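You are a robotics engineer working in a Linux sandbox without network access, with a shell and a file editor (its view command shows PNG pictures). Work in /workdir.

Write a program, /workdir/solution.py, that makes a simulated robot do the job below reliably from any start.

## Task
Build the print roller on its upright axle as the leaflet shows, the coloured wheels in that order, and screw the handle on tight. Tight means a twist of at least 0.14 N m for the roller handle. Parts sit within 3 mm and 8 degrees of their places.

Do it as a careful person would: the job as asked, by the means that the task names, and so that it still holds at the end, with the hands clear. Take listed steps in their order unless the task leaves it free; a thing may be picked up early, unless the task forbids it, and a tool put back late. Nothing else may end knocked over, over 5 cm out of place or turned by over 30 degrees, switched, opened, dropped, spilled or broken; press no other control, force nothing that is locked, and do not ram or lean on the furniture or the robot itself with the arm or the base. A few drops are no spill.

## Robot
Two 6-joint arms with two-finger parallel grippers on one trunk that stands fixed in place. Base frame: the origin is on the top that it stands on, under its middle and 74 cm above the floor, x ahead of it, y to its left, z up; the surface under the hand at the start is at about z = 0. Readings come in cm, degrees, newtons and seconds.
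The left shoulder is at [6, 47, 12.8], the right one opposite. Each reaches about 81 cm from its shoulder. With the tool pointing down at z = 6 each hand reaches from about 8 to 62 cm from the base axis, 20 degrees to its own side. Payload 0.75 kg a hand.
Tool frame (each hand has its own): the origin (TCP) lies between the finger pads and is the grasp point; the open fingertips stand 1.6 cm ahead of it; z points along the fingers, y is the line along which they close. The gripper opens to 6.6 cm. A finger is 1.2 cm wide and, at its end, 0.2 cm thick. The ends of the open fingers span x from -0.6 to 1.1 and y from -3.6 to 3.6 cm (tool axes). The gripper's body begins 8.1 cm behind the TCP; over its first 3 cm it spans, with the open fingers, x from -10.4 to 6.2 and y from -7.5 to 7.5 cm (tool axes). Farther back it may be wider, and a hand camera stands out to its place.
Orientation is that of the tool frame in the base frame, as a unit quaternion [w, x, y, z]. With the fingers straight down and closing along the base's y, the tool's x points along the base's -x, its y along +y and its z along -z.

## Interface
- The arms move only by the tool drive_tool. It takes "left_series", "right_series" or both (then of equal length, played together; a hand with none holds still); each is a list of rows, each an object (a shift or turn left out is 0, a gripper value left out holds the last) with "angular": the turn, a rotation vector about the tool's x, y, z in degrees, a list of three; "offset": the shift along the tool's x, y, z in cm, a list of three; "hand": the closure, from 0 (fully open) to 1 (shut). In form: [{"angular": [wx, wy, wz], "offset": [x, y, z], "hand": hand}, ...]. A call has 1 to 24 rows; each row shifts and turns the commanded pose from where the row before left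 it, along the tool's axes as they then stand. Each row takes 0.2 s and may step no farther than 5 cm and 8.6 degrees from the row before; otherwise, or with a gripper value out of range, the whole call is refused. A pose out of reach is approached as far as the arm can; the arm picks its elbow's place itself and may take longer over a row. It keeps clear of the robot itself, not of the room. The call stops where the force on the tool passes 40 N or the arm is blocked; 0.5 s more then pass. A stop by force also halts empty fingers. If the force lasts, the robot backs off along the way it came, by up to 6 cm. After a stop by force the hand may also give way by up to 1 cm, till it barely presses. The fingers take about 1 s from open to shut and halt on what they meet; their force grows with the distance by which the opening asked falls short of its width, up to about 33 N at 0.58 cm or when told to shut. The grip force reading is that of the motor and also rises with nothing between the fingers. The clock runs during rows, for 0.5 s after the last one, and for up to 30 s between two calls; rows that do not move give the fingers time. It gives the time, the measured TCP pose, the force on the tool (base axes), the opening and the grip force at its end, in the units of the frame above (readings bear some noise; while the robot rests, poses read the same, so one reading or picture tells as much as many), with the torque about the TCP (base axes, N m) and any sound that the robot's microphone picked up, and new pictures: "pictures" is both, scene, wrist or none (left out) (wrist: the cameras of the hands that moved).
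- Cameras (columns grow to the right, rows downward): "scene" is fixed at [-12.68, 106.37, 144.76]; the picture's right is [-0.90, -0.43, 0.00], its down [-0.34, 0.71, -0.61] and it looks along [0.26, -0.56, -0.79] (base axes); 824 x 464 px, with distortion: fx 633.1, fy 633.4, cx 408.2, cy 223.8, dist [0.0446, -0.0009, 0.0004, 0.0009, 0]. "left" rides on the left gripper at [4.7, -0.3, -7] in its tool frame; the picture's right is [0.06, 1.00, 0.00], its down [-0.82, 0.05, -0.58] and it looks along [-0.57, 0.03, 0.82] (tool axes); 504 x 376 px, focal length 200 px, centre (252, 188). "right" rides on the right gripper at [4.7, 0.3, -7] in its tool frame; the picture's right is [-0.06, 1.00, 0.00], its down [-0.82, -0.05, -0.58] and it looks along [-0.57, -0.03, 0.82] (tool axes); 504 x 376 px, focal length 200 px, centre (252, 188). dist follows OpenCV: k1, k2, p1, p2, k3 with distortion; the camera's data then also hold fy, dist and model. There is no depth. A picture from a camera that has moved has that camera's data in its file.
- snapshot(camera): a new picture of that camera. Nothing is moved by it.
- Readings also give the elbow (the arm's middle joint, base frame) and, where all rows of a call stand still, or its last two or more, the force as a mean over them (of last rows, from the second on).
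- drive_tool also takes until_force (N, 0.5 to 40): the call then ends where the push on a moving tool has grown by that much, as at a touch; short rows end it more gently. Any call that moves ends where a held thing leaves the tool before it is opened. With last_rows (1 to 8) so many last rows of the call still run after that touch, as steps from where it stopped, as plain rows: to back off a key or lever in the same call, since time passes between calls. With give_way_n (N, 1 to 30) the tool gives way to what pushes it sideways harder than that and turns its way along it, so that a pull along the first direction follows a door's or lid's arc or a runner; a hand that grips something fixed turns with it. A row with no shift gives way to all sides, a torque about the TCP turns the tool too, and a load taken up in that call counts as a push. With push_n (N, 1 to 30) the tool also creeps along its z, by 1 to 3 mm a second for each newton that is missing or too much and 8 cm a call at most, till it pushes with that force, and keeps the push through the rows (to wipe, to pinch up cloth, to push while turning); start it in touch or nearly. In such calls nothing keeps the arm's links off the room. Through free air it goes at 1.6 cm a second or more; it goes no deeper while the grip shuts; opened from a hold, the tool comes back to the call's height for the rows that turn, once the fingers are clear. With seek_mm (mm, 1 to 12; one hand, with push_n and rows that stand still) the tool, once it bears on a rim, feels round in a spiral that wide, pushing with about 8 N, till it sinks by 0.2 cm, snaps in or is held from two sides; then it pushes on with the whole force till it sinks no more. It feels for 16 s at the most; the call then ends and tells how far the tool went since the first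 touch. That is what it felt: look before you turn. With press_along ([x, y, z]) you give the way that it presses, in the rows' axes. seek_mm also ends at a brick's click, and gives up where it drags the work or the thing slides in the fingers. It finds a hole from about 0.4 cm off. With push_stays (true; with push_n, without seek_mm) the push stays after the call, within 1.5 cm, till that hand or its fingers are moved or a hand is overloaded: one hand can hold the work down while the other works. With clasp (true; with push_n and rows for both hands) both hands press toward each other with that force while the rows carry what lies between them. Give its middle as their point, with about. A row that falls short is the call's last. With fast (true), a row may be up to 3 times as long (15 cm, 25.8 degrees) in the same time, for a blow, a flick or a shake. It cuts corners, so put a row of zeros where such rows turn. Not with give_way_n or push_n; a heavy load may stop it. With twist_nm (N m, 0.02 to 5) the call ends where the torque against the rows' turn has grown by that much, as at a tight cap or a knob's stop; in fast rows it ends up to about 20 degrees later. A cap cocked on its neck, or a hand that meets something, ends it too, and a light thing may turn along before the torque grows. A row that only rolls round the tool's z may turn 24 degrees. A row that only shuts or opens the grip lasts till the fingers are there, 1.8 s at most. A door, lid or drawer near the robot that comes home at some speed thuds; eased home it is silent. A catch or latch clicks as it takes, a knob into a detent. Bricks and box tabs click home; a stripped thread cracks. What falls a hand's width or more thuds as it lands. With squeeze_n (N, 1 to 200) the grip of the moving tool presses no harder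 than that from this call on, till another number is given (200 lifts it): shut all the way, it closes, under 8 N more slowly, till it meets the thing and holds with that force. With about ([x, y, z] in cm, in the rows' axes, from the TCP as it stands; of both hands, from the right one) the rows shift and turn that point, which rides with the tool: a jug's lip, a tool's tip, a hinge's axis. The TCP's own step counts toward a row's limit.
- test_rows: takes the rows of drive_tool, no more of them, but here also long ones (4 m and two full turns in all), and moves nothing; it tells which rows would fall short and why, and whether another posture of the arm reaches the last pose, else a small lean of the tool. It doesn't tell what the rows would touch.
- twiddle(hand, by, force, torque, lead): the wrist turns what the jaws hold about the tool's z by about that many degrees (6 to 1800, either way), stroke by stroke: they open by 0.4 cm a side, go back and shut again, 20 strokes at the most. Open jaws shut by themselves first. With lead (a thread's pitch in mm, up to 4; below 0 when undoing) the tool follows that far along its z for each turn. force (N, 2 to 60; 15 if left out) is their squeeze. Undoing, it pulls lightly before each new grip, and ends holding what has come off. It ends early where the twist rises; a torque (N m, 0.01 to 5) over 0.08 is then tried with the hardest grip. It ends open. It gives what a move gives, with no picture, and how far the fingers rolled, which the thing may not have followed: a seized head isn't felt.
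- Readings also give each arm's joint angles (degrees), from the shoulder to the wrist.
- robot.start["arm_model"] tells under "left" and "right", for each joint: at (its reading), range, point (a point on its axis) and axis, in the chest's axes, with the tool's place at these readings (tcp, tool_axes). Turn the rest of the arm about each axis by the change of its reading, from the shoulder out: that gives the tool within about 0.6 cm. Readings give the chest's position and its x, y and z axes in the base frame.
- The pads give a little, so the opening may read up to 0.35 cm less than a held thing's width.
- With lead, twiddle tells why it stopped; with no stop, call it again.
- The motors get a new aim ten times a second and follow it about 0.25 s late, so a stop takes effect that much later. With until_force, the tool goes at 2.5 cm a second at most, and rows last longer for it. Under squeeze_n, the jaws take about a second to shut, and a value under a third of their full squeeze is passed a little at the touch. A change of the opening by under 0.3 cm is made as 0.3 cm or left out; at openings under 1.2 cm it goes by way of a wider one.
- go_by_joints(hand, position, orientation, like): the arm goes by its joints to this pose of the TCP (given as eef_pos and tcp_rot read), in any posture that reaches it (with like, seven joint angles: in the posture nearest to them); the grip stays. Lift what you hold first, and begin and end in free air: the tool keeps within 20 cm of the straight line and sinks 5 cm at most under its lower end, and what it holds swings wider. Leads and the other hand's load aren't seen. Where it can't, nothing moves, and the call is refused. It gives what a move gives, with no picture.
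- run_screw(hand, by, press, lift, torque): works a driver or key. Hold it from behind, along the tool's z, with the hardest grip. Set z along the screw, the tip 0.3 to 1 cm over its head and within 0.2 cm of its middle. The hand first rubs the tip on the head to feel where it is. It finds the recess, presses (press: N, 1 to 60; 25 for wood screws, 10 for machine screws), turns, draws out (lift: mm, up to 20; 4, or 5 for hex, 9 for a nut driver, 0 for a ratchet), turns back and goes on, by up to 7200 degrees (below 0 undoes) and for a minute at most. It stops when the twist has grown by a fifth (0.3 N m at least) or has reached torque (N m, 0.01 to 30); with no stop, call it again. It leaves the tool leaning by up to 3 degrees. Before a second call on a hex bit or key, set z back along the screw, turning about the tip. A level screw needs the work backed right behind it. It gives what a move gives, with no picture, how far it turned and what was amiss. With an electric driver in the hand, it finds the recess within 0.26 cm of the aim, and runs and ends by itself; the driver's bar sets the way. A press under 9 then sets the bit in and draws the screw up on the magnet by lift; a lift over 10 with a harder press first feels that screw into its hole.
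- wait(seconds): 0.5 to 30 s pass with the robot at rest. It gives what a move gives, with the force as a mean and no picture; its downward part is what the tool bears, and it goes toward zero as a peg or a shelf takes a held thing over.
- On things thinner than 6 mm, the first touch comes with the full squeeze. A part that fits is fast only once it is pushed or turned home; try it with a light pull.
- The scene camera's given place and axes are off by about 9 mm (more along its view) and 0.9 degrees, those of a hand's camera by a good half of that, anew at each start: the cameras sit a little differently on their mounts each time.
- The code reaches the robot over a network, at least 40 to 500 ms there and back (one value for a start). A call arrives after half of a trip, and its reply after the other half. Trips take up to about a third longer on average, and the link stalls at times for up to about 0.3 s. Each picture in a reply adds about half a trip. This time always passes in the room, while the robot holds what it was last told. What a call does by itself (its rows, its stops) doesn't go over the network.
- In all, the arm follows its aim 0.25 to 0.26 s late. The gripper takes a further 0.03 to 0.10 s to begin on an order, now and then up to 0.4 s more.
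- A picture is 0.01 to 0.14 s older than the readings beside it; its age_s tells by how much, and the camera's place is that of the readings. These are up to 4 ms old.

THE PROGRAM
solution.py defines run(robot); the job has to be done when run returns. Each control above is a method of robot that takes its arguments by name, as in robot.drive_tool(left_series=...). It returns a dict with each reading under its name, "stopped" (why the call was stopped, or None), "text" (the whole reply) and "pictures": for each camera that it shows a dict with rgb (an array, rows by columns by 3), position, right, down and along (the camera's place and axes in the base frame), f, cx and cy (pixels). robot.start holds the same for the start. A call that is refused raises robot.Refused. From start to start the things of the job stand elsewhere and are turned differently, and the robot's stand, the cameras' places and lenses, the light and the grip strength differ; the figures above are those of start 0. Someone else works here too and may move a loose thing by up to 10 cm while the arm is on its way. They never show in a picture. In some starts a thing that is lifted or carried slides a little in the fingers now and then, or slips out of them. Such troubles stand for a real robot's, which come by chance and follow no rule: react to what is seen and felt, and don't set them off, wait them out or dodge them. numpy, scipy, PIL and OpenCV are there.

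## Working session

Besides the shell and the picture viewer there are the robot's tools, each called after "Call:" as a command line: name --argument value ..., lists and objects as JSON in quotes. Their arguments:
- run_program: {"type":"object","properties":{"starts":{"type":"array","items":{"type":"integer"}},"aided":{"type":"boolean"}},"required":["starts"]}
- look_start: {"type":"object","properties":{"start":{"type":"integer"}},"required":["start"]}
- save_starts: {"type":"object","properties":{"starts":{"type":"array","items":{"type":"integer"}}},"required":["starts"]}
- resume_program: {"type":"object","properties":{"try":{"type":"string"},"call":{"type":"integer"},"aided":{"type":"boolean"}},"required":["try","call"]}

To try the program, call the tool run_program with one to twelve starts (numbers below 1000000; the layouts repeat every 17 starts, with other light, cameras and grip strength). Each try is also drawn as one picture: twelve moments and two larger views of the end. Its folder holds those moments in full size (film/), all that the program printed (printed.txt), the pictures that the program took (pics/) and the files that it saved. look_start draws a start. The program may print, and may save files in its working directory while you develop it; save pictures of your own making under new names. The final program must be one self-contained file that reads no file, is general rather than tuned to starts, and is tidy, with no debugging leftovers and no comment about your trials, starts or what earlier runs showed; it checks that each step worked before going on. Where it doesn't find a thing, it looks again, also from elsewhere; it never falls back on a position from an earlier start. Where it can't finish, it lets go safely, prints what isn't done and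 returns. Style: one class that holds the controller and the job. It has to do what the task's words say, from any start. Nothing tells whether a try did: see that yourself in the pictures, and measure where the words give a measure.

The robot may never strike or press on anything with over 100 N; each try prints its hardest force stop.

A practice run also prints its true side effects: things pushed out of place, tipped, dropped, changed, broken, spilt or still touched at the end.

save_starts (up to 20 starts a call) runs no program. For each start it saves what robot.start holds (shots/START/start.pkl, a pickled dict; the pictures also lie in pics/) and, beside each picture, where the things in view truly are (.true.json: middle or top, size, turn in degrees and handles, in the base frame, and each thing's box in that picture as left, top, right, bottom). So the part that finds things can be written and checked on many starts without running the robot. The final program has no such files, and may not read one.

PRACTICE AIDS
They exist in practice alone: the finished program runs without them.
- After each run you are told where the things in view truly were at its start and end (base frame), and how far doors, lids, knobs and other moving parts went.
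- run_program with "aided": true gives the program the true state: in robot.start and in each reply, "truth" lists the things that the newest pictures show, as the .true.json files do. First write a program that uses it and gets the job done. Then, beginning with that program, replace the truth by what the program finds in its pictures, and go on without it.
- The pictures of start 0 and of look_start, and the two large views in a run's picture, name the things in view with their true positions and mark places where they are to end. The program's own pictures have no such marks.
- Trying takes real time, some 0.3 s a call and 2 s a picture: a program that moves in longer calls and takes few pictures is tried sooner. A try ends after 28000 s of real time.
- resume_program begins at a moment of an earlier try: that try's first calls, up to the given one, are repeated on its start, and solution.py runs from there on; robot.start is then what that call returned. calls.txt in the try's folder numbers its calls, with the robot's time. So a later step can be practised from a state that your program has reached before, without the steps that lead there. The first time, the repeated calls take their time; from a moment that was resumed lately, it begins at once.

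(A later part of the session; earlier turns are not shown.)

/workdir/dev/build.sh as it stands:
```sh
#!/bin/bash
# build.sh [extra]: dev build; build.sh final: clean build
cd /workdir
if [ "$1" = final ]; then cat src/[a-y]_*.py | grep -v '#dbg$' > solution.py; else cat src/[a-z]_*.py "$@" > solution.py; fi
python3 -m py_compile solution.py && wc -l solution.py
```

```bash
cd /workdir; dev/build.sh; python3 -m pyflakes solution.py 2>&1 | head; cat dev/off.py; cat dev/rep.sh; ls runs | tail -20
```

```text
1507 solution.py
python3.13: No module named pyflakes
"""offline helpers"""
import pickle,time,sys,glob
say=show=lambda *a:None
exec(''.join(open(f).read() for f in sorted(glob.glob('/workdir/src/[a-y]_*.py'))))
np.set_printoptions(precision=2,suppress=True,linewidth=190)
NAMES={'dot print wheel':'yellow wheel','leaf print wheel':'green wheel','bar print wheel':'red wheel','diamond print wheel':'purple wheel','roller handle':'handle'}
def load(run,tags=None):
    L=pickle.load(open(f'/workdir/runs/{run}/log.pkl','rb')); b=RollerBuilder(Record(start=L[0])); V=[]
    return b,L
def view(b,o,h):
    b.read(o); return b.take_view(h,o['pictures'][h])
def draw(b,v,items,scale=2,crop=None):
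    im=cv2.resize(np.clip(v.rgb,0,255).astype(np.uint8),None,fx=scale,fy=scale,interpolation=cv2.INTER_CUBIC)
    pts=[]
    for c in cv2.findContours(v.free,cv2.RETR_LIST,cv2.CHAIN_APPROX_SIMPLE)[0]: cv2.polylines(im,[np.int32((c+.5)*scale)],True,(90,90,255),1)
    for kind,pose in items:
        sh=b.shape(kind,(np.linalg.inv(pose)@b.camera(v))[:3,3])
        for P,col in ((sh.edges,(255,0,255)),(sh.inside,(0,255,0)),(sh.outside,(0,255,255))):
            if len(P):
                uv=(b.project(v,place(pose,P[:,:3]))+.5)*scale-.5
                if P is sh.edges: pts.append(uv)
                for p in np.clip(uv,-99,9999): cv2.circle(im,tuple(np.int32(p*16).tolist()),14,col,-1,cv2.LINE_AA,4)
    if crop:
        c=np.vstack(pts); c=(c.min(0)+c.max(0))/2; im=cv2.getRectSubPix(im,(crop,crop),(float(round(c[0]))+.5,float(round(c[1]))+.5))
    return im[::-1,::-1]
def sheet(ims,cols,out='/tmp/a.png'):
    h,w=ims[0].shape[:2]; ims=list(ims)+[ims[0]*0]*(-len(ims)%cols)
    cv2.imwrite(out,np.vstack([np.hstack(ims[i:i+cols]) for i in range(0,len(ims),cols)])[...,::-1])
def stream(run):
    L=[]
    with open(f'/workdir/runs/{run}/log.pkl','rb') as f:
        while True:
            try: L.append(pickle.load(f))
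            except EOFError: return L
def state(run,name='end'):
    L=stream(run); b=RollerBuilder(Record(start=L[0])); s=pickle.load(open(f'/workdir/runs/{run}/state_{name}.pkl','rb'))
    vars(b).update(s)
    return b,L
#!/bin/bash
# rep.sh RUNPREFIX: short report of each try
cd /workdir
for d in runs/$1_*; do echo "== $d: $(tail -n +1 $d/printed.txt | cut -c1-200 | head -3) | t $(tail -1 $d/calls.txt)"
grep -e TROUBLE -e SLID -e Error -e 'new place' -e '^stopped in' -e TEST -e 'ON AXLE' -e skipped $d/out.txt | cut -c1-${W:-150} | head -${N:-14}
echo "   setdowns $(grep -c 'SET DOWN' $d/out.txt) surveys $(grep -c '^\[[0-9]*\] survey' $d/out.txt) lowers $(grep -c 'lower 17.45' $d/out.txt) twists $(grep -c -E 'lower 15.7 -?(5|10) ' $d/out.txt) strokes $(grep -c stroke $d/out.txt) $(grep cpu $d/out.txt)"
done
014_start0
015_start1
015_start2
016_start1
016_start3
016_start4
016_start5
017_start5
018_start10
018_start11
018_start12
018_start13
018_start14
018_start15
018_start16
018_start17
018_start6
018_start7
018_start8
018_start9
```

Call:
run_program --starts '[10,14,7,15]'

```text
start 10: the program ran to its end; ended at 771 s after 324 calls; force stops 0; side effects: none; picture: runs/019_start10/film.png
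truly, at the start (base frame, cm): dot print wheel middle [32.4, 7.4, 0.8], turned 150.0 degrees; spacer middle [20.3, 17.1, 0.5], turned -48.0 degrees; leaf print wheel middle [30.3, 30.0, 0.8], turned 73.0 degrees; spacer middle [45.7, 11.9, 0.5], turned -2.0 degrees; bar print wheel middle [26.6, -13.4, 0.8], turned 110.0 degrees; spacer middle [39.1, 19.8, 0.5], turned 169.0 degrees; diamond print wheel middle [40.6, -4.3, 0.8], turned 84.0 degrees; end disc middle [14.6, -10.9, 0.5], turned -98.0 degrees; roller handle middle [36.4, -12.6, 1.3], turned -32.0 degrees; roller axle middle [31.0, -2.0, 9.6], turned -90.0 degrees; leaflet middle [63.1, 22.0, 13.3], turned -100.0 degrees
truly, at the end (base frame, cm): dot print wheel middle [31.0, -2.0, 7.9], turned 176.0 degrees; leaf print wheel middle [31.0, -2.0, 10.4], turned -2.0 degrees; spacer middle [31.0, -2.0, 14.1], turned -95.0 degrees; bar print wheel middle [31.0, -2.0, 12.9], turned -4.0 degrees; diamond print wheel middle [31.0, -2.0, 15.3], turned 175.0 degrees; end disc middle [31.0, -2.0, 16.6], turned 174.0 degrees; roller handle middle [31.0, -2.0, 19.9], turned -34.0 degrees
The roller is built and its handle is tight.

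start 14: the program ran to its end; ended at 856 s after 349 calls; force stops 0; side effects: none; picture: runs/019_start14/film.png
truly, at the start (base frame, cm): dot print wheel middle [51.5, -21.9, 0.8], turned 159.0 degrees; spacer middle [34.2, 13.4, 0.5], turned 29.0 degrees; leaf print wheel middle [16.8, -3.4, 0.8], turned 124.0 degrees; spacer middle [20.5, 27.1, 0.5], turned -133.0 degrees; bar print wheel middle [5.5, -23.4, 0.8], turned -142.0 degrees; spacer middle [25.6, 13.0, 0.5], turned -151.0 degrees; diamond print wheel middle [45.0, -2.1, 0.8], turned 56.0 degrees; end disc middle [21.6, -27.3, 0.5], turned 156.0 degrees; roller handle middle [34.4, -20.4, 1.3], turned -121.0 degrees; roller axle middle [31.0, -2.0, 9.6], turned -90.0 degrees; leaflet middle [65.2, 10.5, 13.3], turned -82.0 degrees
truly, at the end (base frame, cm): dot print wheel middle [31.0, -2.0, 7.9], turned 175.0 degrees; leaf print wheel middle [31.0, -2.0, 10.4], turned 83.0 degrees; spacer middle [31.0, -2.0, 14.1], turned 174.0 degrees; bar print wheel middle [31.0, -2.0, 12.9], turned 82.0 degrees; diamond print wheel middle [31.0, -2.0, 15.3], turned 84.0 degrees; end disc middle [31.0, -2.0, 16.6], turned 173.0 degrees; roller handle middle [31.0, -2.0, 19.9], turned 86.0 degrees
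The roller is built and its handle is tight.

start 7: the program ran to its end; ended at 1085 s after 428 calls; force stops 0; side effects: none; picture: runs/019_start7/film.png
truly, at the start (base frame, cm): dot print wheel middle [22.6, 12.7, 0.8], turned -112.0 degrees; spacer middle [22.9, 21.9, 0.5], turned -36.0 degrees; leaf print wheel middle [46.8, 55.7, 0.8], turned 83.0 degrees; spacer middle [31.0, 25.5, 0.5], turned -134.0 degrees; bar print wheel middle [29.0, 2.7, 0.8], turned -66.0 degrees; spacer middle [23.7, 51.7, 0.5], turned 30.0 degrees; diamond print wheel middle [38.5, 10.2, 0.8], turned 29.0 degrees; end disc middle [47.7, -8.6, 0.5], turned -90.0 degrees; roller handle middle [34.9, -19.6, 1.3], turned 80.0 degrees; roller axle middle [31.0, 13.0, 9.6], turned -90.0 degrees; leaflet middle [61.6, 31.3, 13.3], turned -89.0 degrees
truly, at the end (base frame, cm): dot print wheel middle [31.0, 13.0, 7.9], turned -3.0 degrees; leaf print wheel middle [31.0, 13.0, 10.4], turned -3.0 degrees; bar print wheel middle [31.0, 13.0, 12.9], turned -1.0 degrees; diamond print wheel middle [31.0, 13.0, 15.3], turned 178.0 degrees; end disc middle [31.0, 13.0, 16.6], turned -4.0 degrees; roller handle middle [31.0, 13.0, 19.9], turned 28.0 degrees; roller axle middle [31.0, 13.0, 9.6], turned -93.0 degrees; leaflet middle [61.6, 31.3, 13.3], turned -89.0 degrees
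The roller is built and its handle is tight.

start 15: the program ran to its end; ended at 787 s after 355 calls; force stops 0; side effects: none; picture: runs/019_start15/film.png
truly, at the start (base frame, cm): dot print wheel middle [18.0, -5.8, 0.8], turned 45.0 degrees; spacer middle [40.8, 27.8, 0.5], turned 9.0 degrees; leaf print wheel middle [26.1, 15.5, 0.8], turned -104.0 degrees; spacer middle [26.2, 43.2, 0.5], turned 103.0 degrees; bar print wheel middle [30.0, -26.8, 0.8], turned 25.0 degrees; spacer middle [41.8, 2.0, 0.5], turned -69.0 degrees; diamond print wheel middle [32.4, 33.2, 0.8], turned -49.0 degrees; end disc middle [19.2, 7.2, 0.5], turned 110.0 degrees; roller handle middle [40.2, -4.9, 1.3], turned -19.0 degrees; roller axle middle [31.0, 3.0, 9.6], turned -90.0 degrees; leaflet middle [61.2, 27.4, 13.3], turned -92.0 degrees
truly, at the end (base frame, cm): dot print wheel middle [31.0, 3.0, 7.9], turned -1.0 degrees; leaf print wheel middle [31.0, 3.0, 10.4], turned -2.0 degrees; bar print wheel middle [31.0, 3.0, 12.9], turned 89.0 degrees; diamond print wheel middle [31.0, 3.0, 15.3], turned -91.0 degrees; end disc middle [31.0, 3.0, 16.6], turned 178.0 degrees; roller handle middle [31.0, 3.0, 19.9], turned 86.0 degrees; leaflet middle [61.2, 27.4, 13.3], turned -92.0 degrees
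The roller is built and its handle is tight.
```

```bash
cd /workdir; dev/rep.sh 019; grep -h -A200 'CENTRE' runs/019_start10/out.txt | grep -v -e follow -e nudge | cut -c1-210
```

```text
== runs/019_start10: The roller is built and its handle is tight. | t 324 771.3 s drive_tool
   setdowns 1 surveys 1 lowers 9 twists 1 strokes 5 [324] cpu 38.16
== runs/019_start14: The roller is built and its handle is tight. | t 349 856.0 s drive_tool
   setdowns 1 surveys 1 lowers 9 twists 1 strokes 5 [349] cpu 46.3
== runs/019_start15: The roller is built and its handle is tight. | t 355 787.2 s drive_tool
[170] TROUBLE the fingers met something over the spacer
[178] new place spacer [41.82  1.61  0.45] 0.84 0.94
   setdowns 1 surveys 1 lowers 9 twists 0 strokes 5 [355] cpu 43.72
== runs/019_start7: The roller is built and its handle is tight. | t 428 1084.7 s drive_tool
[54] new place yellow wheel [15.14 14.23  0.8 ] 0.78 0.94
[54] TROUBLE the yellow wheel is not where it was
[197]   wide 0.65 0.94 1.0 [ 0.45  1.37 10.62  0.42 -0.07 -0.15] SLID
[306]   wide 0.68 0.89 1.0 [-0.31 -5.87 -0.22 -0.13  0.01  0.09] SLID
[306] TROUBLE the handle has moved in the fingers
[334]   wide 0.62 0.94 1.0 [-0.67 -8.07  0.4  -0.2   0.02  0.13] SLID
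[334] TROUBLE the handle has moved in the fingers
   setdowns 3 surveys 1 lowers 17 twists 2 strokes 5 [428] cpu 72.84
[215] CENTRE 0.58 0.9 [0.   0.   2.79 0.09 0.01 0.03]
[219] confirm handle 0.76 0.95 1.0 moved [-0.    0.04  0.   -0.04  0.   -0.  ]
[219] bore -1.0 23.26 86.41 0.27
[220] TAKE handle [ 35.85 -12.59   1.3 ] right cost 2.04 joints [  32.06   41.95   79.01   39.74   83.86 -129.56] pitch -47.0
[223] confirm handle 0.63 0.95 0.82 moved [ 0.   -0.1   0.    0.05  0.   -0.01]
[224] confirm handle 0.66 0.95 1.0 moved [ 0.   -0.09  0.    0.    0.    0.06]
[227] gripped 2.86 [ 0.02  0.01 -0.13]
[228] load 0.67 0.95 1.0 change [-1.59 -0.63  0.88  0.02  0.01 -0.01]
[228] mounting inf 41.41 [-0.26 -0.02  1.03]
[229] SET DOWN handle [ 21.48 -24.21   2.75] joints [ 57.57  24.51 104.35  -2.3   90.6   -2.32] pitch 41.4
[231] load 0.76 0.95 1.0 change [-1.32 -0.21 -0.03 -0.   -0.06 -0.02]
[232] load 0.71 0.95 1.0 change [-0.16  0.09  0.18 -0.    0.01  0.02]
[238] confirm handle 0.74 0.95 1.0 moved [ 0.    0.   -0.12 -0.06 -0.34  0.  ]
[238] bore 1.0 133.95 133.76 1.0
[239] TAKE handle [ 21.26 -24.48   2.75] right cost 0.02 joints [ 56.89  -1.7  134.14  -1.35  45.62 146.53] pitch 0.0
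[240] confirm handle 0.7 0.95 1.0 moved [ 0.    0.   -0.81  0.04 -0.04  0.  ]
[241] confirm handle 0.69 0.95 1.0 moved [ 0.    0.   -0.78 -0.04 -0.02  0.  ]
[244] gripped 2.52 [-0.    0.02 -0.01]
[245] load 0.69 0.95 1.0 change [-0.04 -0.25 -0.01  0.01 -0.   -0.05]
[245] mounting 0.02 0.12 [-0.03  0.   -0.11]
[249] load 0.62 0.95 1.0 change [ 0.48  0.16  0.11 -0.    0.    0.01]
[250] lower 18.9 0.0 [ 0.05 -0.14  0.15]
[253] load 0.65 0.95 1.0 change [ 0.06  0.09  0.1   0.   -0.   -0.01]
[254] lower 17.45 0.0 [-0.03 -0.1   0.24]
[260] handle 0.7 0.95 1.0 [ 0.    0.    1.42 -0.12 -0.03  0.39]
[265] stroke 119.96 [-0.04, 0.06, 0.05] [-0.5, 1.0, 5.6] 2.52 [-0.07  0.03 19.96] None
[270] handle 0.7 0.95 1.0 [ 0.    0.    1.71 -0.12 -0.02  0.31]
[276] stroke 119.1 [0.01, -0.07, 0.06] [-3.5, -7.8, 0.4] 2.52 [ 0.06 -0.03 20.11] None
[281] handle 0.69 0.95 1.0 [ 0.    0.    3.35 -0.13 -0.01  0.25]
[286] stroke 117.6 [-0.14, -0.03, 0.03] [-0.1, 0.4, 0.4] 2.52 [-0.04  0.05 19.76] None
[291] handle 0.72 0.95 1.0 [ 0.    0.    4.44 -0.12 -0.01  0.15]
[297] stroke 116.82 [0.02, 0.03, 0.03] [-1.0, -1.1, -0.9] 2.52 [-0.04 -0.   19.92] None
[302] handle 0.71 0.95 1.0 [ 0.    0.    4.8  -0.11 -0.01  0.08]
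[308] stroke 114.63 [0.0, 0.03, 0.01] [-0.4, -1.5, -0.6] 2.52 [-0.11  0.04 19.77] stopped in row 23 (right hand): the torque grew by the amount asked; the commanded pose is now the measured one
[309]    tighten 115.85 0.16 2.52
[310]    tighten 117.24 0.22 2.52
[311]    tighten 119.22 0.25 2.52
[312]    tighten 121.35 0.27 2.52
[313]    tighten 123.29 0.25 2.52
[314]    tighten 125.3 0.26 2.52
[315]    tighten 126.94 0.35 2.52
[320] handle 0.75 0.95 1.0 [ 0.    0.   -3.92 -0.03  0.06 -0.04]
[324] cpu 38.16
```

```bash
cd /workdir; grep -h -A400 'CENTRE' runs/019_start7/out.txt | grep -v -e follow -e nudge | cut -c1-190; echo; grep -B14 -A8 'met something' runs/019_start15/out.txt | cut -c1-230; grep -h tighten runs/019_start1[45]/out.txt
```

```text
[219] CENTRE 0.57 0.85 [ 0.    0.    0.36 -0.09  0.04  0.16]
[225] confirm handle 0.67 0.95 1.0 moved [ 0.   -0.47 -0.    0.01  0.    0.04]
[225] bore -1.0 53.72 52.11 1.03
[226] TAKE handle [ 35.42 -19.65   1.3 ] right cost 2.0 joints [ 51.33  40.41  76.42 -13.95  95.71 -29.46] pitch 36.0
[228] confirm handle 0.69 0.95 1.0 moved [ 0.    0.37  0.   -0.    0.    0.16]
[229] confirm handle 0.67 0.95 1.0 moved [ 0.    0.27 -0.    0.01  0.    0.06]
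[231] gripped 2.84 [-0.02 -0.03 -0.14]
[232] load 0.69 0.95 1.0 change [-0.06 -0.08  0.21 -0.01 -0.11 -0.03]
[232] mounting inf -53.66 [ 0.76 -0.01  1.05]
[233] SET DOWN handle [28.82  1.47  2.75] joints [  47.07   49.44   63.35   53.9    86.36 -121.67] pitch -53.66
[235] load 0.67 0.95 1.0 change [ 0.28 -0.21  0.31 -0.   -0.01  0.01]
[236] load 0.59 0.95 1.0 change [ 0.13  0.   -0.22  0.01 -0.    0.  ]
[236]   wide 0.59 0.95 1.0 [ 0.49  0.03 -0.27  0.01  0.    0.  ]
[242] confirm handle 0.69 0.95 1.0 moved [ 0.    0.    1.89 -0.02  0.22  0.  ]
[242] bore 1.0 124.35 124.33 1.0
[246] TAKE handle [29.01  1.38  2.75] left cost 0.04 joints [-61.9   36.31  74.16  -3.65  70.55  54.2 ] pitch 0.0
[248] confirm handle 0.63 0.89 1.0 moved [ 0.    0.   -1.15  0.02 -0.03  0.  ]
[249] confirm handle 0.61 0.86 1.0 moved [ 0.    0.   -2.07  0.02 -0.03  0.  ]
[251] gripped 2.52 [ 0.03  0.14 -0.11]
[252] load 0.63 0.95 1.0 change [ 0.17 -0.15  0.9  -0.02  0.01  0.01]
[252] mounting 0.05 0.38 [-0.11  0.01 -0.27]
[256] load 0.64 0.95 1.0 change [ 0.06  0.09 -0.16 -0.01 -0.    0.  ]
[257] lower 18.9 0.0 [-0.09 -0.    0.09]
[259] load 0.64 0.95 1.0 change [ 0.01  0.03  0.08 -0.    0.   -0.  ]
[260] lower 17.45 0.0 [ 0.01 -0.05  0.8 ]
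[261] lower 19.2 0.0 [ 0.02  0.06 -0.03]
[262] lower 18.9 0.0 [-0.1  -0.07 -0.15]
[266] load 0.6 0.95 1.0 change [-0.71 -2.98  0.79 -0.05  0.01  0.01]
[267] lower 17.45 0.0 [-0.14  0.05  0.86]
[268] lower 19.2 0.0 [-0.05  0.08 -0.05]
[269] lower 18.9 0.0 [-0.12  0.14 -0.04]
[272] load 0.64 0.95 1.0 change [ 0.3  -0.71 -0.61 -0.04  0.    0.04]
[273] lower 17.45 0.0 [-0.05  0.13  0.88]
[274] lower 19.2 0.0 [-0.05  0.09 -0.14]
[275] lower 18.9 0.0 [-0.21  0.1  -0.16]
[279] load 0.61 0.95 1.0 change [-0.05 -0.27 -0.18 -0.   -0.01  0.01]
[280] lower 17.45 0.0 [-0.02 -0.08  0.9 ]
[281] lower 19.2 0.0 [-0.14  0.05 -0.14]
[282] lower 18.9 0.0 [-0.06  0.05 -0.24]
[285] load 0.63 0.95 1.0 change [ 0.14 -0.29 -0.29 -0.    0.    0.01]
[286] lower 17.45 0.0 [0.01 0.04 0.89]
[287] lower 19.2 0.0 [-0.06  0.08 -0.09]
[288] lower 18.9 0.0 [-0.12  0.05 -0.37]
[295] load 0.64 0.95 1.0 change [-0.12 -0.08  0.03 -0.   -0.    0.  ]
[296] lower 17.45 0.0 [ 0.09 -0.03  0.88]
[297] lower 19.2 0.0 [-0.01  0.13 -0.14]
[298] lower 18.9 0.0 [-0.08  0.01  0.04]
[300] load 0.65 0.95 1.0 change [-0.04  0.09 -0.14  0.    0.   -0.  ]
[301] lower 17.45 0.0 [-0.04 -0.15  0.77]
[302] lower 19.2 0.0 [-0.1   0.04 -0.13]
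[303] lower 18.9 0.0 [-0.12  0.13 -0.13]
[306] load 0.57 0.9 1.0 change [-0.95 -2.07 -0.45  0.01  0.07 -0.08]
[306]   wide 0.68 0.89 1.0 [-0.31 -5.87 -0.22 -0.13  0.01  0.09] SLID
[306] TROUBLE the handle has moved in the fingers
[308] mounting inf 10.39 [ 0.13  0.02 -0.41]
[309] SET DOWN handle [43.23 10.42  2.75] joints [-44.39  47.56  54.45  -0.63  88.98  13.43] pitch 10.39
[311] load 0.64 0.94 1.0 change [ 0.06  0.08  0.02 -0.    0.    0.  ]
[312] load 0.59 0.94 1.0 change [-0.04 -0.04 -0.02 -0.   -0.    0.  ]
[312]   wide 0.59 0.94 1.0 [-0.03  0.08 -0.05 -0.01 -0.    0.  ]
[317] confirm handle 0.66 0.95 1.0 moved [ 0.    0.   -0.26 -0.12  0.01  0.  ]
[317] bore 1.0 114.69 114.4 1.0
[318] TAKE handle [43.18 10.52  2.75] left cost 0.04 joints [-43.16  38.64  69.92  -3.65  72.47  15.1 ] pitch 0.0
[319] confirm handle 0.63 0.89 1.0 moved [0.   0.   0.75 0.02 0.   0.  ]
[320] confirm handle 0.6 0.93 1.0 moved [ 0.    0.    0.69 -0.   -0.01  0.  ]
[322] gripped 2.52 [ 0.02  0.14 -0.06]
[323] load 0.59 0.95 1.0 change [ 0.22 -0.06  0.62  0.03  0.01 -0.05]
[323]   wide 0.59 0.95 1.0 [ 0.25  0.46 -0.13  0.05  0.   -0.06]
[323] mounting 0.04 0.04 [-0.14  0.01 -0.16]
[326] load 0.62 0.95 1.0 change [ 0.1   0.53 -0.13  0.01 -0.   -0.02]
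[327] lower 18.9 0.0 [-0.1  -0.   -0.03]
[329] load 0.62 0.95 1.0 change [ 0.02 -0.01 -0.01  0.    0.   -0.  ]
[330] lower 17.45 0.0 [-0.05 -0.13  0.68]
[331] lower 19.2 0.0 [-0.1  -0.   -0.22]
[332] lower 18.9 0.0 [-0.02 -0.04  0.07]
[334] load 0.51 0.95 1.0 change [-1.12 -2.72 -0.81  0.08  0.05 -0.12]
[334]   wide 0.62 0.94 1.0 [-0.67 -8.07  0.4  -0.2   0.02  0.13] SLID
[334] TROUBLE the handle has moved in the fingers
[336] mounting inf 7.6 [ 0.04  0.03 -0.28]
[337] SET DOWN handle [44.56 22.46  2.75] joints [-32.8   31.13  84.1    0.24  72.48  24.14] pitch 7.6
[339] load 0.61 0.94 1.0 change [ 0.04  0.01  0.    0.   -0.   -0.  ]
[340] load 0.59 0.94 1.0 change [-0.04  0.05  0.24  0.   -0.   -0.  ]
[340]   wide 0.59 0.94 1.0 [-0.1   0.07  0.38  0.01 -0.   -0.01]
[345] confirm handle 0.66 0.95 1.0 moved [ 0.    0.   -0.07 -0.12  0.16  0.  ]
[345] bore 1.0 126.83 122.87 1.03
[346] TAKE handle [44.64 22.64  2.75] left cost 0.04 joints [-30.92  26.86  90.93  -3.65  63.24 -92.86] pitch 0.0
[348] confirm handle 0.63 0.89 1.0 moved [ 0.    0.    0.01 -0.03 -0.    0.  ]
[349] confirm handle 0.59 0.89 1.0 moved [ 0.    0.   -0.01 -0.03  0.01  0.  ]
[351] gripped 2.52 [-0.1   0.03 -0.01]
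[352] load 0.6 0.95 1.0 change [-0.33  0.22  0.78 -0.01  0.   -0.07]
[352] mounting 0.04 -0.18 [-0.03  0.01 -0.09]
[354] load 0.62 0.95 1.0 change [-0.32 -0.08 -0.19 -0.    0.   -0.01]
[355] lower 18.9 0.0 [-0.13  0.03  0.02]
[360] load 0.62 0.95 1.0 change [-0.12 -0.12 -0.32  0.   -0.    0.  ]
[361] lower 17.45 0.0 [0.03 0.04 0.25]
[367] handle 0.73 0.95 1.0 [0.   0.   0.46 0.07 0.07 0.46]
[371] stroke 124.14 [0.01, 0.19, 0.03] [-0.1, -1.5, -0.3] 2.52 [-0.06 -0.07 20.3 ] None
[376] handle 0.69 0.95 1.0 [0.   0.   0.5  0.08 0.05 0.35]
[380] stroke 124.16 [-0.15, -0.11, 0.03] [-0.7, 0.6, 2.2] 2.52 [-0.01 -0.03 19.75] None
[385] handle 0.71 0.95 1.0 [0.   0.   1.74 0.07 0.08 0.26]
[389] stroke 122.57 [-0.01, 0.18, 0.03] [2.0, -3.6, 0.0] 2.52 [-0.16  0.02 20.11] None
[394] handle 0.7 0.95 1.0 [0.   0.   2.25 0.06 0.07 0.2 ]
[399] stroke 122.2 [0.01, 0.13, 0.03] [-0.9, 2.0, 2.8] 2.52 [ 0.   -0.18 20.02] None
[404] handle 0.68 0.95 1.0 [0.   0.   2.93 0.06 0.09 0.11]
[409] stroke 114.8 [0.19, 0.06, 0.01] [1.0, -0.5, 1.3] 2.52 [-0.02  0.13 20.04] stopped in row 23 (left hand): the torque grew by the amount asked; the commanded pose is now the measured one
[410]    tighten 116.32 0.02 2.52
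[411]    tighten 118.15 0.02 2.52
[412]    tighten 120.06 0.12 2.52
[413]    tighten 121.46 0.26 2.52
[414]    tighten 123.29 0.21 2.52
[415]    tighten 125.23 0.26 2.52
[416]    tighten 127.45 0.28 2.52
[417]    tighten 129.12 0.28 2.52
[418]    tighten 131.03 0.36 2.52
[423] handle 0.7 0.95 1.0 [ 0.    0.   -4.14  0.1  -0.06  0.04]
[428] cpu 72.84

[158]       nudge [-0.03  0.09 -0.06  0.06 -0.11 -0.22] [ 0.04  0.05 -0.04] [0 0 1 0 0 0]
[159]    follow right 8 t 351.1 miss [-0.11  0.46 -0.33  0.13  0.28 -0.34] xyz [ 0.08  0.   -0.26] F [4.9, 7.2, 1.2] w 5.17 course [0 0 1 0 0 0]
[159] lower 15.7 0 [ 0.07 -0.   -0.26]
[160]    follow right 7 t 353.1 miss [ 0.1   0.3  -0.43 -0.06  0.45 -0.03] xyz [-0.07  0.04 -0.06] F [2.7, 5.0, 0.5] w 5.17 course [1 0 1 0 0 0]
[160] lower 12.2 0 [-0.07  0.03 -0.06]
[162]    follow right 8 t 356.5 miss [ 0.01 -0.09 -0.31  0.03  0.3   0.13] xyz [-0.05 -0.05  0.24] F [-2.9, -6.8, -3.8] w 6.55 course [0 1 0 1 1 1]
[162] SEATED red wheel 0.66 0.76 1.0 [ 0.    0.   -0.   -0.01 -0.03  0.  ]
[165]    follow right 40 t 366.1 miss [-0.05  0.39 -0.29 -0.19  0.16 -0.23] xyz [ 0.12 -0.06  0.02] F [2.9, 0.9, 1.9] w 6.55 course [0 0 1 0 0 1]
[166] TAKE spacer [41.76  1.53  0.45] left cost 0.12 joints [-47.51  52.85  45.99 -10.52  81.51  84.61] pitch -13.0
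[168]    follow left 43 t 376.0 miss [ 0.03  0.23 -0.67  0.21  0.14  0.01] xyz [ 0.18 -0.05  0.11] F [-2.3, 2.6, -0.1] w 5.45 course [0 1 0 0 0 1]
[168] confirm spacer 0.8 0.94 1.0 moved [ 0.    0.   -1.91  0.   -0.02  0.  ]
[169]    follow left 5 t 378.1 miss [ 0.    0.22 -0.1  -0.04 -0.1   0.09] xyz [ 0.02 -0.03 -0.17] F [2.1, -1.2, 1.5] w 5.45 course [0 1 1 0 0 1]
[169] confirm spacer 0.77 0.94 1.0 moved [ 0.    0.   -0.28  0.02  0.02  0.  ]
[170]    follow left 4 t 379.7 miss [-0.06  0.12 -1.6   0.27  0.74 -0.1 ] xyz [ 0.27 -0.27  0.7 ] F [4.5, -4.9, 0.2] w 5.45 course [0 0 1 0 0 0]
[170] TROUBLE the fingers met something over the spacer
[172]    follow left 8 t 383.6 miss [-0.02  0.26 -0.36  0.06  0.18 -0.21] xyz [ 0.02 -0.02 -0.08] F [0.6, -0.7, -1.6] w 5.45 course [0 0 0 1 1 0]
[175]    follow left 43 t 393.6 miss [-0.13 -0.14  0.17  0.02 -0.05 -0.27] xyz [-0.06 -0.03 -0.05] F [2.0, 0.4, 0.8] w 5.45 course [1 0 1 1 1 0]
[178]    follow right 35 t 401.9 miss [-0.23  0.31 -0.32  0.36  0.19 -0.  ] xyz [ 0.09  0.   -0.11] F [-3.3, -5.6, -2.7] w 6.55 course [1 1 0 1 1 1]
[178] new place spacer [41.82  1.61  0.45] 0.84 0.94
[181]    follow right 35 t 411.1 miss [ 0.3   0.03  0.12 -0.19 -0.13  0.25] xyz [ 0.02  0.04 -0.07] F [2.6, 1.4, 2.4] w 6.55 course [0 0 1 0 0 1]
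[182] TAKE spacer [41.82  1.61  0.45] left cost 0.1 joints [-47.39  53.3   45.11 -10.55  82.39  86.54] pitch -13.0
[184]    follow left 43 t 421.1 miss [ 0.03  0.02 -0.04  0.16 -0.16 -0.09] xyz [ 0.11  0.01 -0.01] F [-4.9, 7.1, -1.1] w 5.45 course [0 1 0 0 1 1]
[184] confirm spacer 0.81 0.94 1.0 moved [ 0.    0.   -0.8  -0.08 -0.06  0.  ]
[331]    tighten 117.78 0.01 2.53
[332]    tighten 118.91 0.17 2.53
[333]    tighten 121.0 0.24 2.53
[334]    tighten 122.75 0.24 2.53
[335]    tighten 124.51 0.24 2.53
[336]    tighten 126.69 0.29 2.53
[337]    tighten 128.59 0.25 2.53
[338]    tighten 130.66 0.28 2.53
[339]    tighten 132.21 0.4 2.54
[336]    tighten 114.68 0.01 2.55
[337]    tighten 116.5 0.0 2.55
[338]    tighten 117.91 0.08 2.55
[339]    tighten 119.53 0.21 2.55
[340]    tighten 121.5 0.27 2.55
[341]    tighten 123.45 0.27 2.55
[342]    tighten 125.65 0.27 2.55
[343]    tighten 127.35 0.26 2.55
[344]    tighten 129.2 0.33 2.55
[345]    tighten 130.99 0.35 2.55
```

View /workdir/runs/019_start7/film.png

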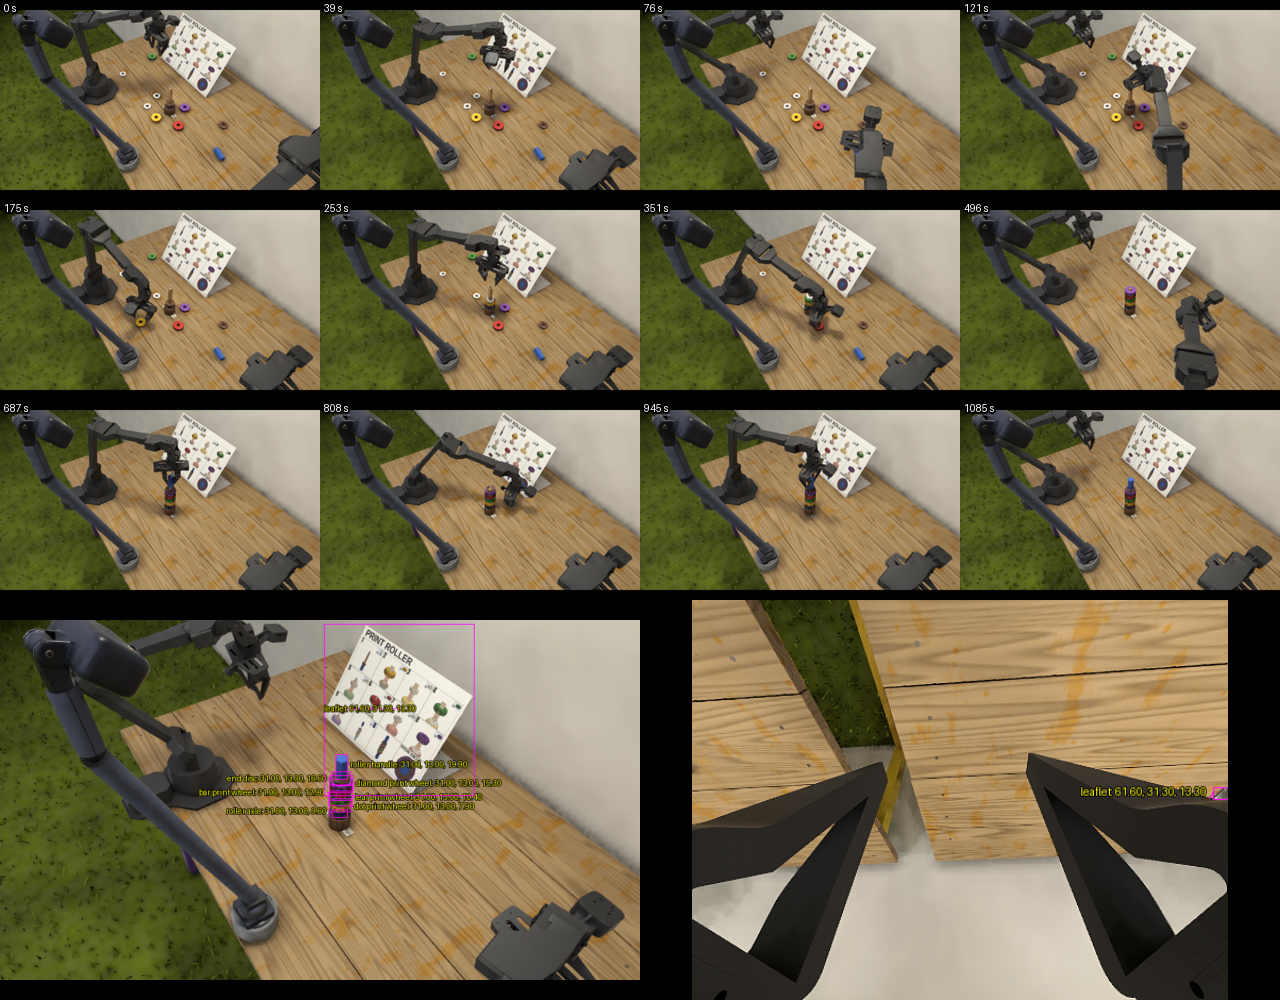

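```bash
cd /workdir; ls runs/019_start7/v*.jpg | tail -52 | tr '\n' ' '; cat dev/mont.py
```

```text
runs/019_start7/v042_load.jpg runs/019_start7/v043_seated.jpg runs/019_start7/v044_pre.jpg runs/019_start7/v045_pre.jpg runs/019_start7/v046_load.jpg runs/019_start7/v047_load.jpg runs/019_start7/v048_load.jpg runs/019_start7/v049_seated.jpg runs/019_start7/v050_centre.jpg runs/019_start7/v051_centre.jpg runs/019_start7/v052_pre.jpg runs/019_start7/v053_pre.jpg runs/019_start7/v054_pre.jpg runs/019_start7/v055_load.jpg runs/019_start7/v056_load.jpg runs/019_start7/v057_load.jpg runs/019_start7/v058_pre.jpg runs/019_start7/v059_pre.jpg runs/019_start7/v060_pre.jpg runs/019_start7/v061_load.jpg runs/019_start7/v062_load.jpg runs/019_start7/v063_load.jpg runs/019_start7/v064_load.jpg runs/019_start7/v065_load.jpg runs/019_start7/v066_load.jpg runs/019_start7/v067_load.jpg runs/019_start7/v068_load.jpg runs/019_start7/v069_load.jpg runs/019_start7/v070_load.jpg runs/019_start7/v071_load.jpg runs/019_start7/v072_load.jpg runs/019_start7/v073_pre.jpg runs/019_start7/v074_pre.jpg runs/019_start7/v075_pre.jpg runs/019_start7/v076_load.jpg runs/019_start7/v077_load.jpg runs/019_start7/v078_load.jpg runs/019_start7/v079_load.jpg runs/019_start7/v080_load.jpg runs/019_start7/v081_load.jpg runs/019_start7/v082_pre.jpg runs/019_start7/v083_pre.jpg runs/019_start7/v084_pre.jpg runs/019_start7/v085_load.jpg runs/019_start7/v086_load.jpg runs/019_start7/v087_load.jpg runs/019_start7/v088_handle.jpg runs/019_start7/v089_handle.jpg runs/019_start7/v090_handle.jpg runs/019_start7/v091_handle.jpg runs/019_start7/v092_handle.jpg runs/019_start7/v093_handle.jpg import sys
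from PIL import Image, ImageDraw
def mont(files,out,cols=3,scale=1,rot=True):
    ims=[]
    for f in files:
        im=Image.open(f).convert('RGB')
        if rot and 'scene' not in f: im=im.rotate(180)
        im=im.resize((int(im.width*scale),int(im.height*scale)),Image.LANCZOS)
        ImageDraw.Draw(im).text((3,3),f.split('/')[-1],fill=(255,255,0))
        ims.append(im)
    w=max(i.width for i in ims);h=max(i.height for i in ims)
    M=Image.new('RGB',(w*cols,h*((len(ims)+cols-1)//cols)))
    for i,im in enumerate(ims): M.paste(im,((i%cols)*w,(i//cols)*h))
    M.save(out)
if __name__=='__main__':
    mont(sys.argv[4:],sys.argv[1],int(sys.argv[2]),float(sys.argv[3]))
```

```bash
cd /workdir/runs/019_start7; python3 - <<'E'
import cv2,numpy as np
fs=['v050_centre','v051_centre','v061_load','v063_load','v064_load','v070_load','v078_load','v079_load','v087_load','v088_handle','v092_handle','v093_handle']
ims=[]
for f in fs:
    im=cv2.imread(f+'.jpg')[::-1,::-1][100:600,280:730].copy(); cv2.putText(im,f,(4,16),0,.5,(0,255,255),1); ims.append(im)
cv2.imwrite('/tmp/a.png',np.vstack([np.hstack(ims[i:i+4]) for i in (0,4,8)]))
E
```

```text
(no output)
```

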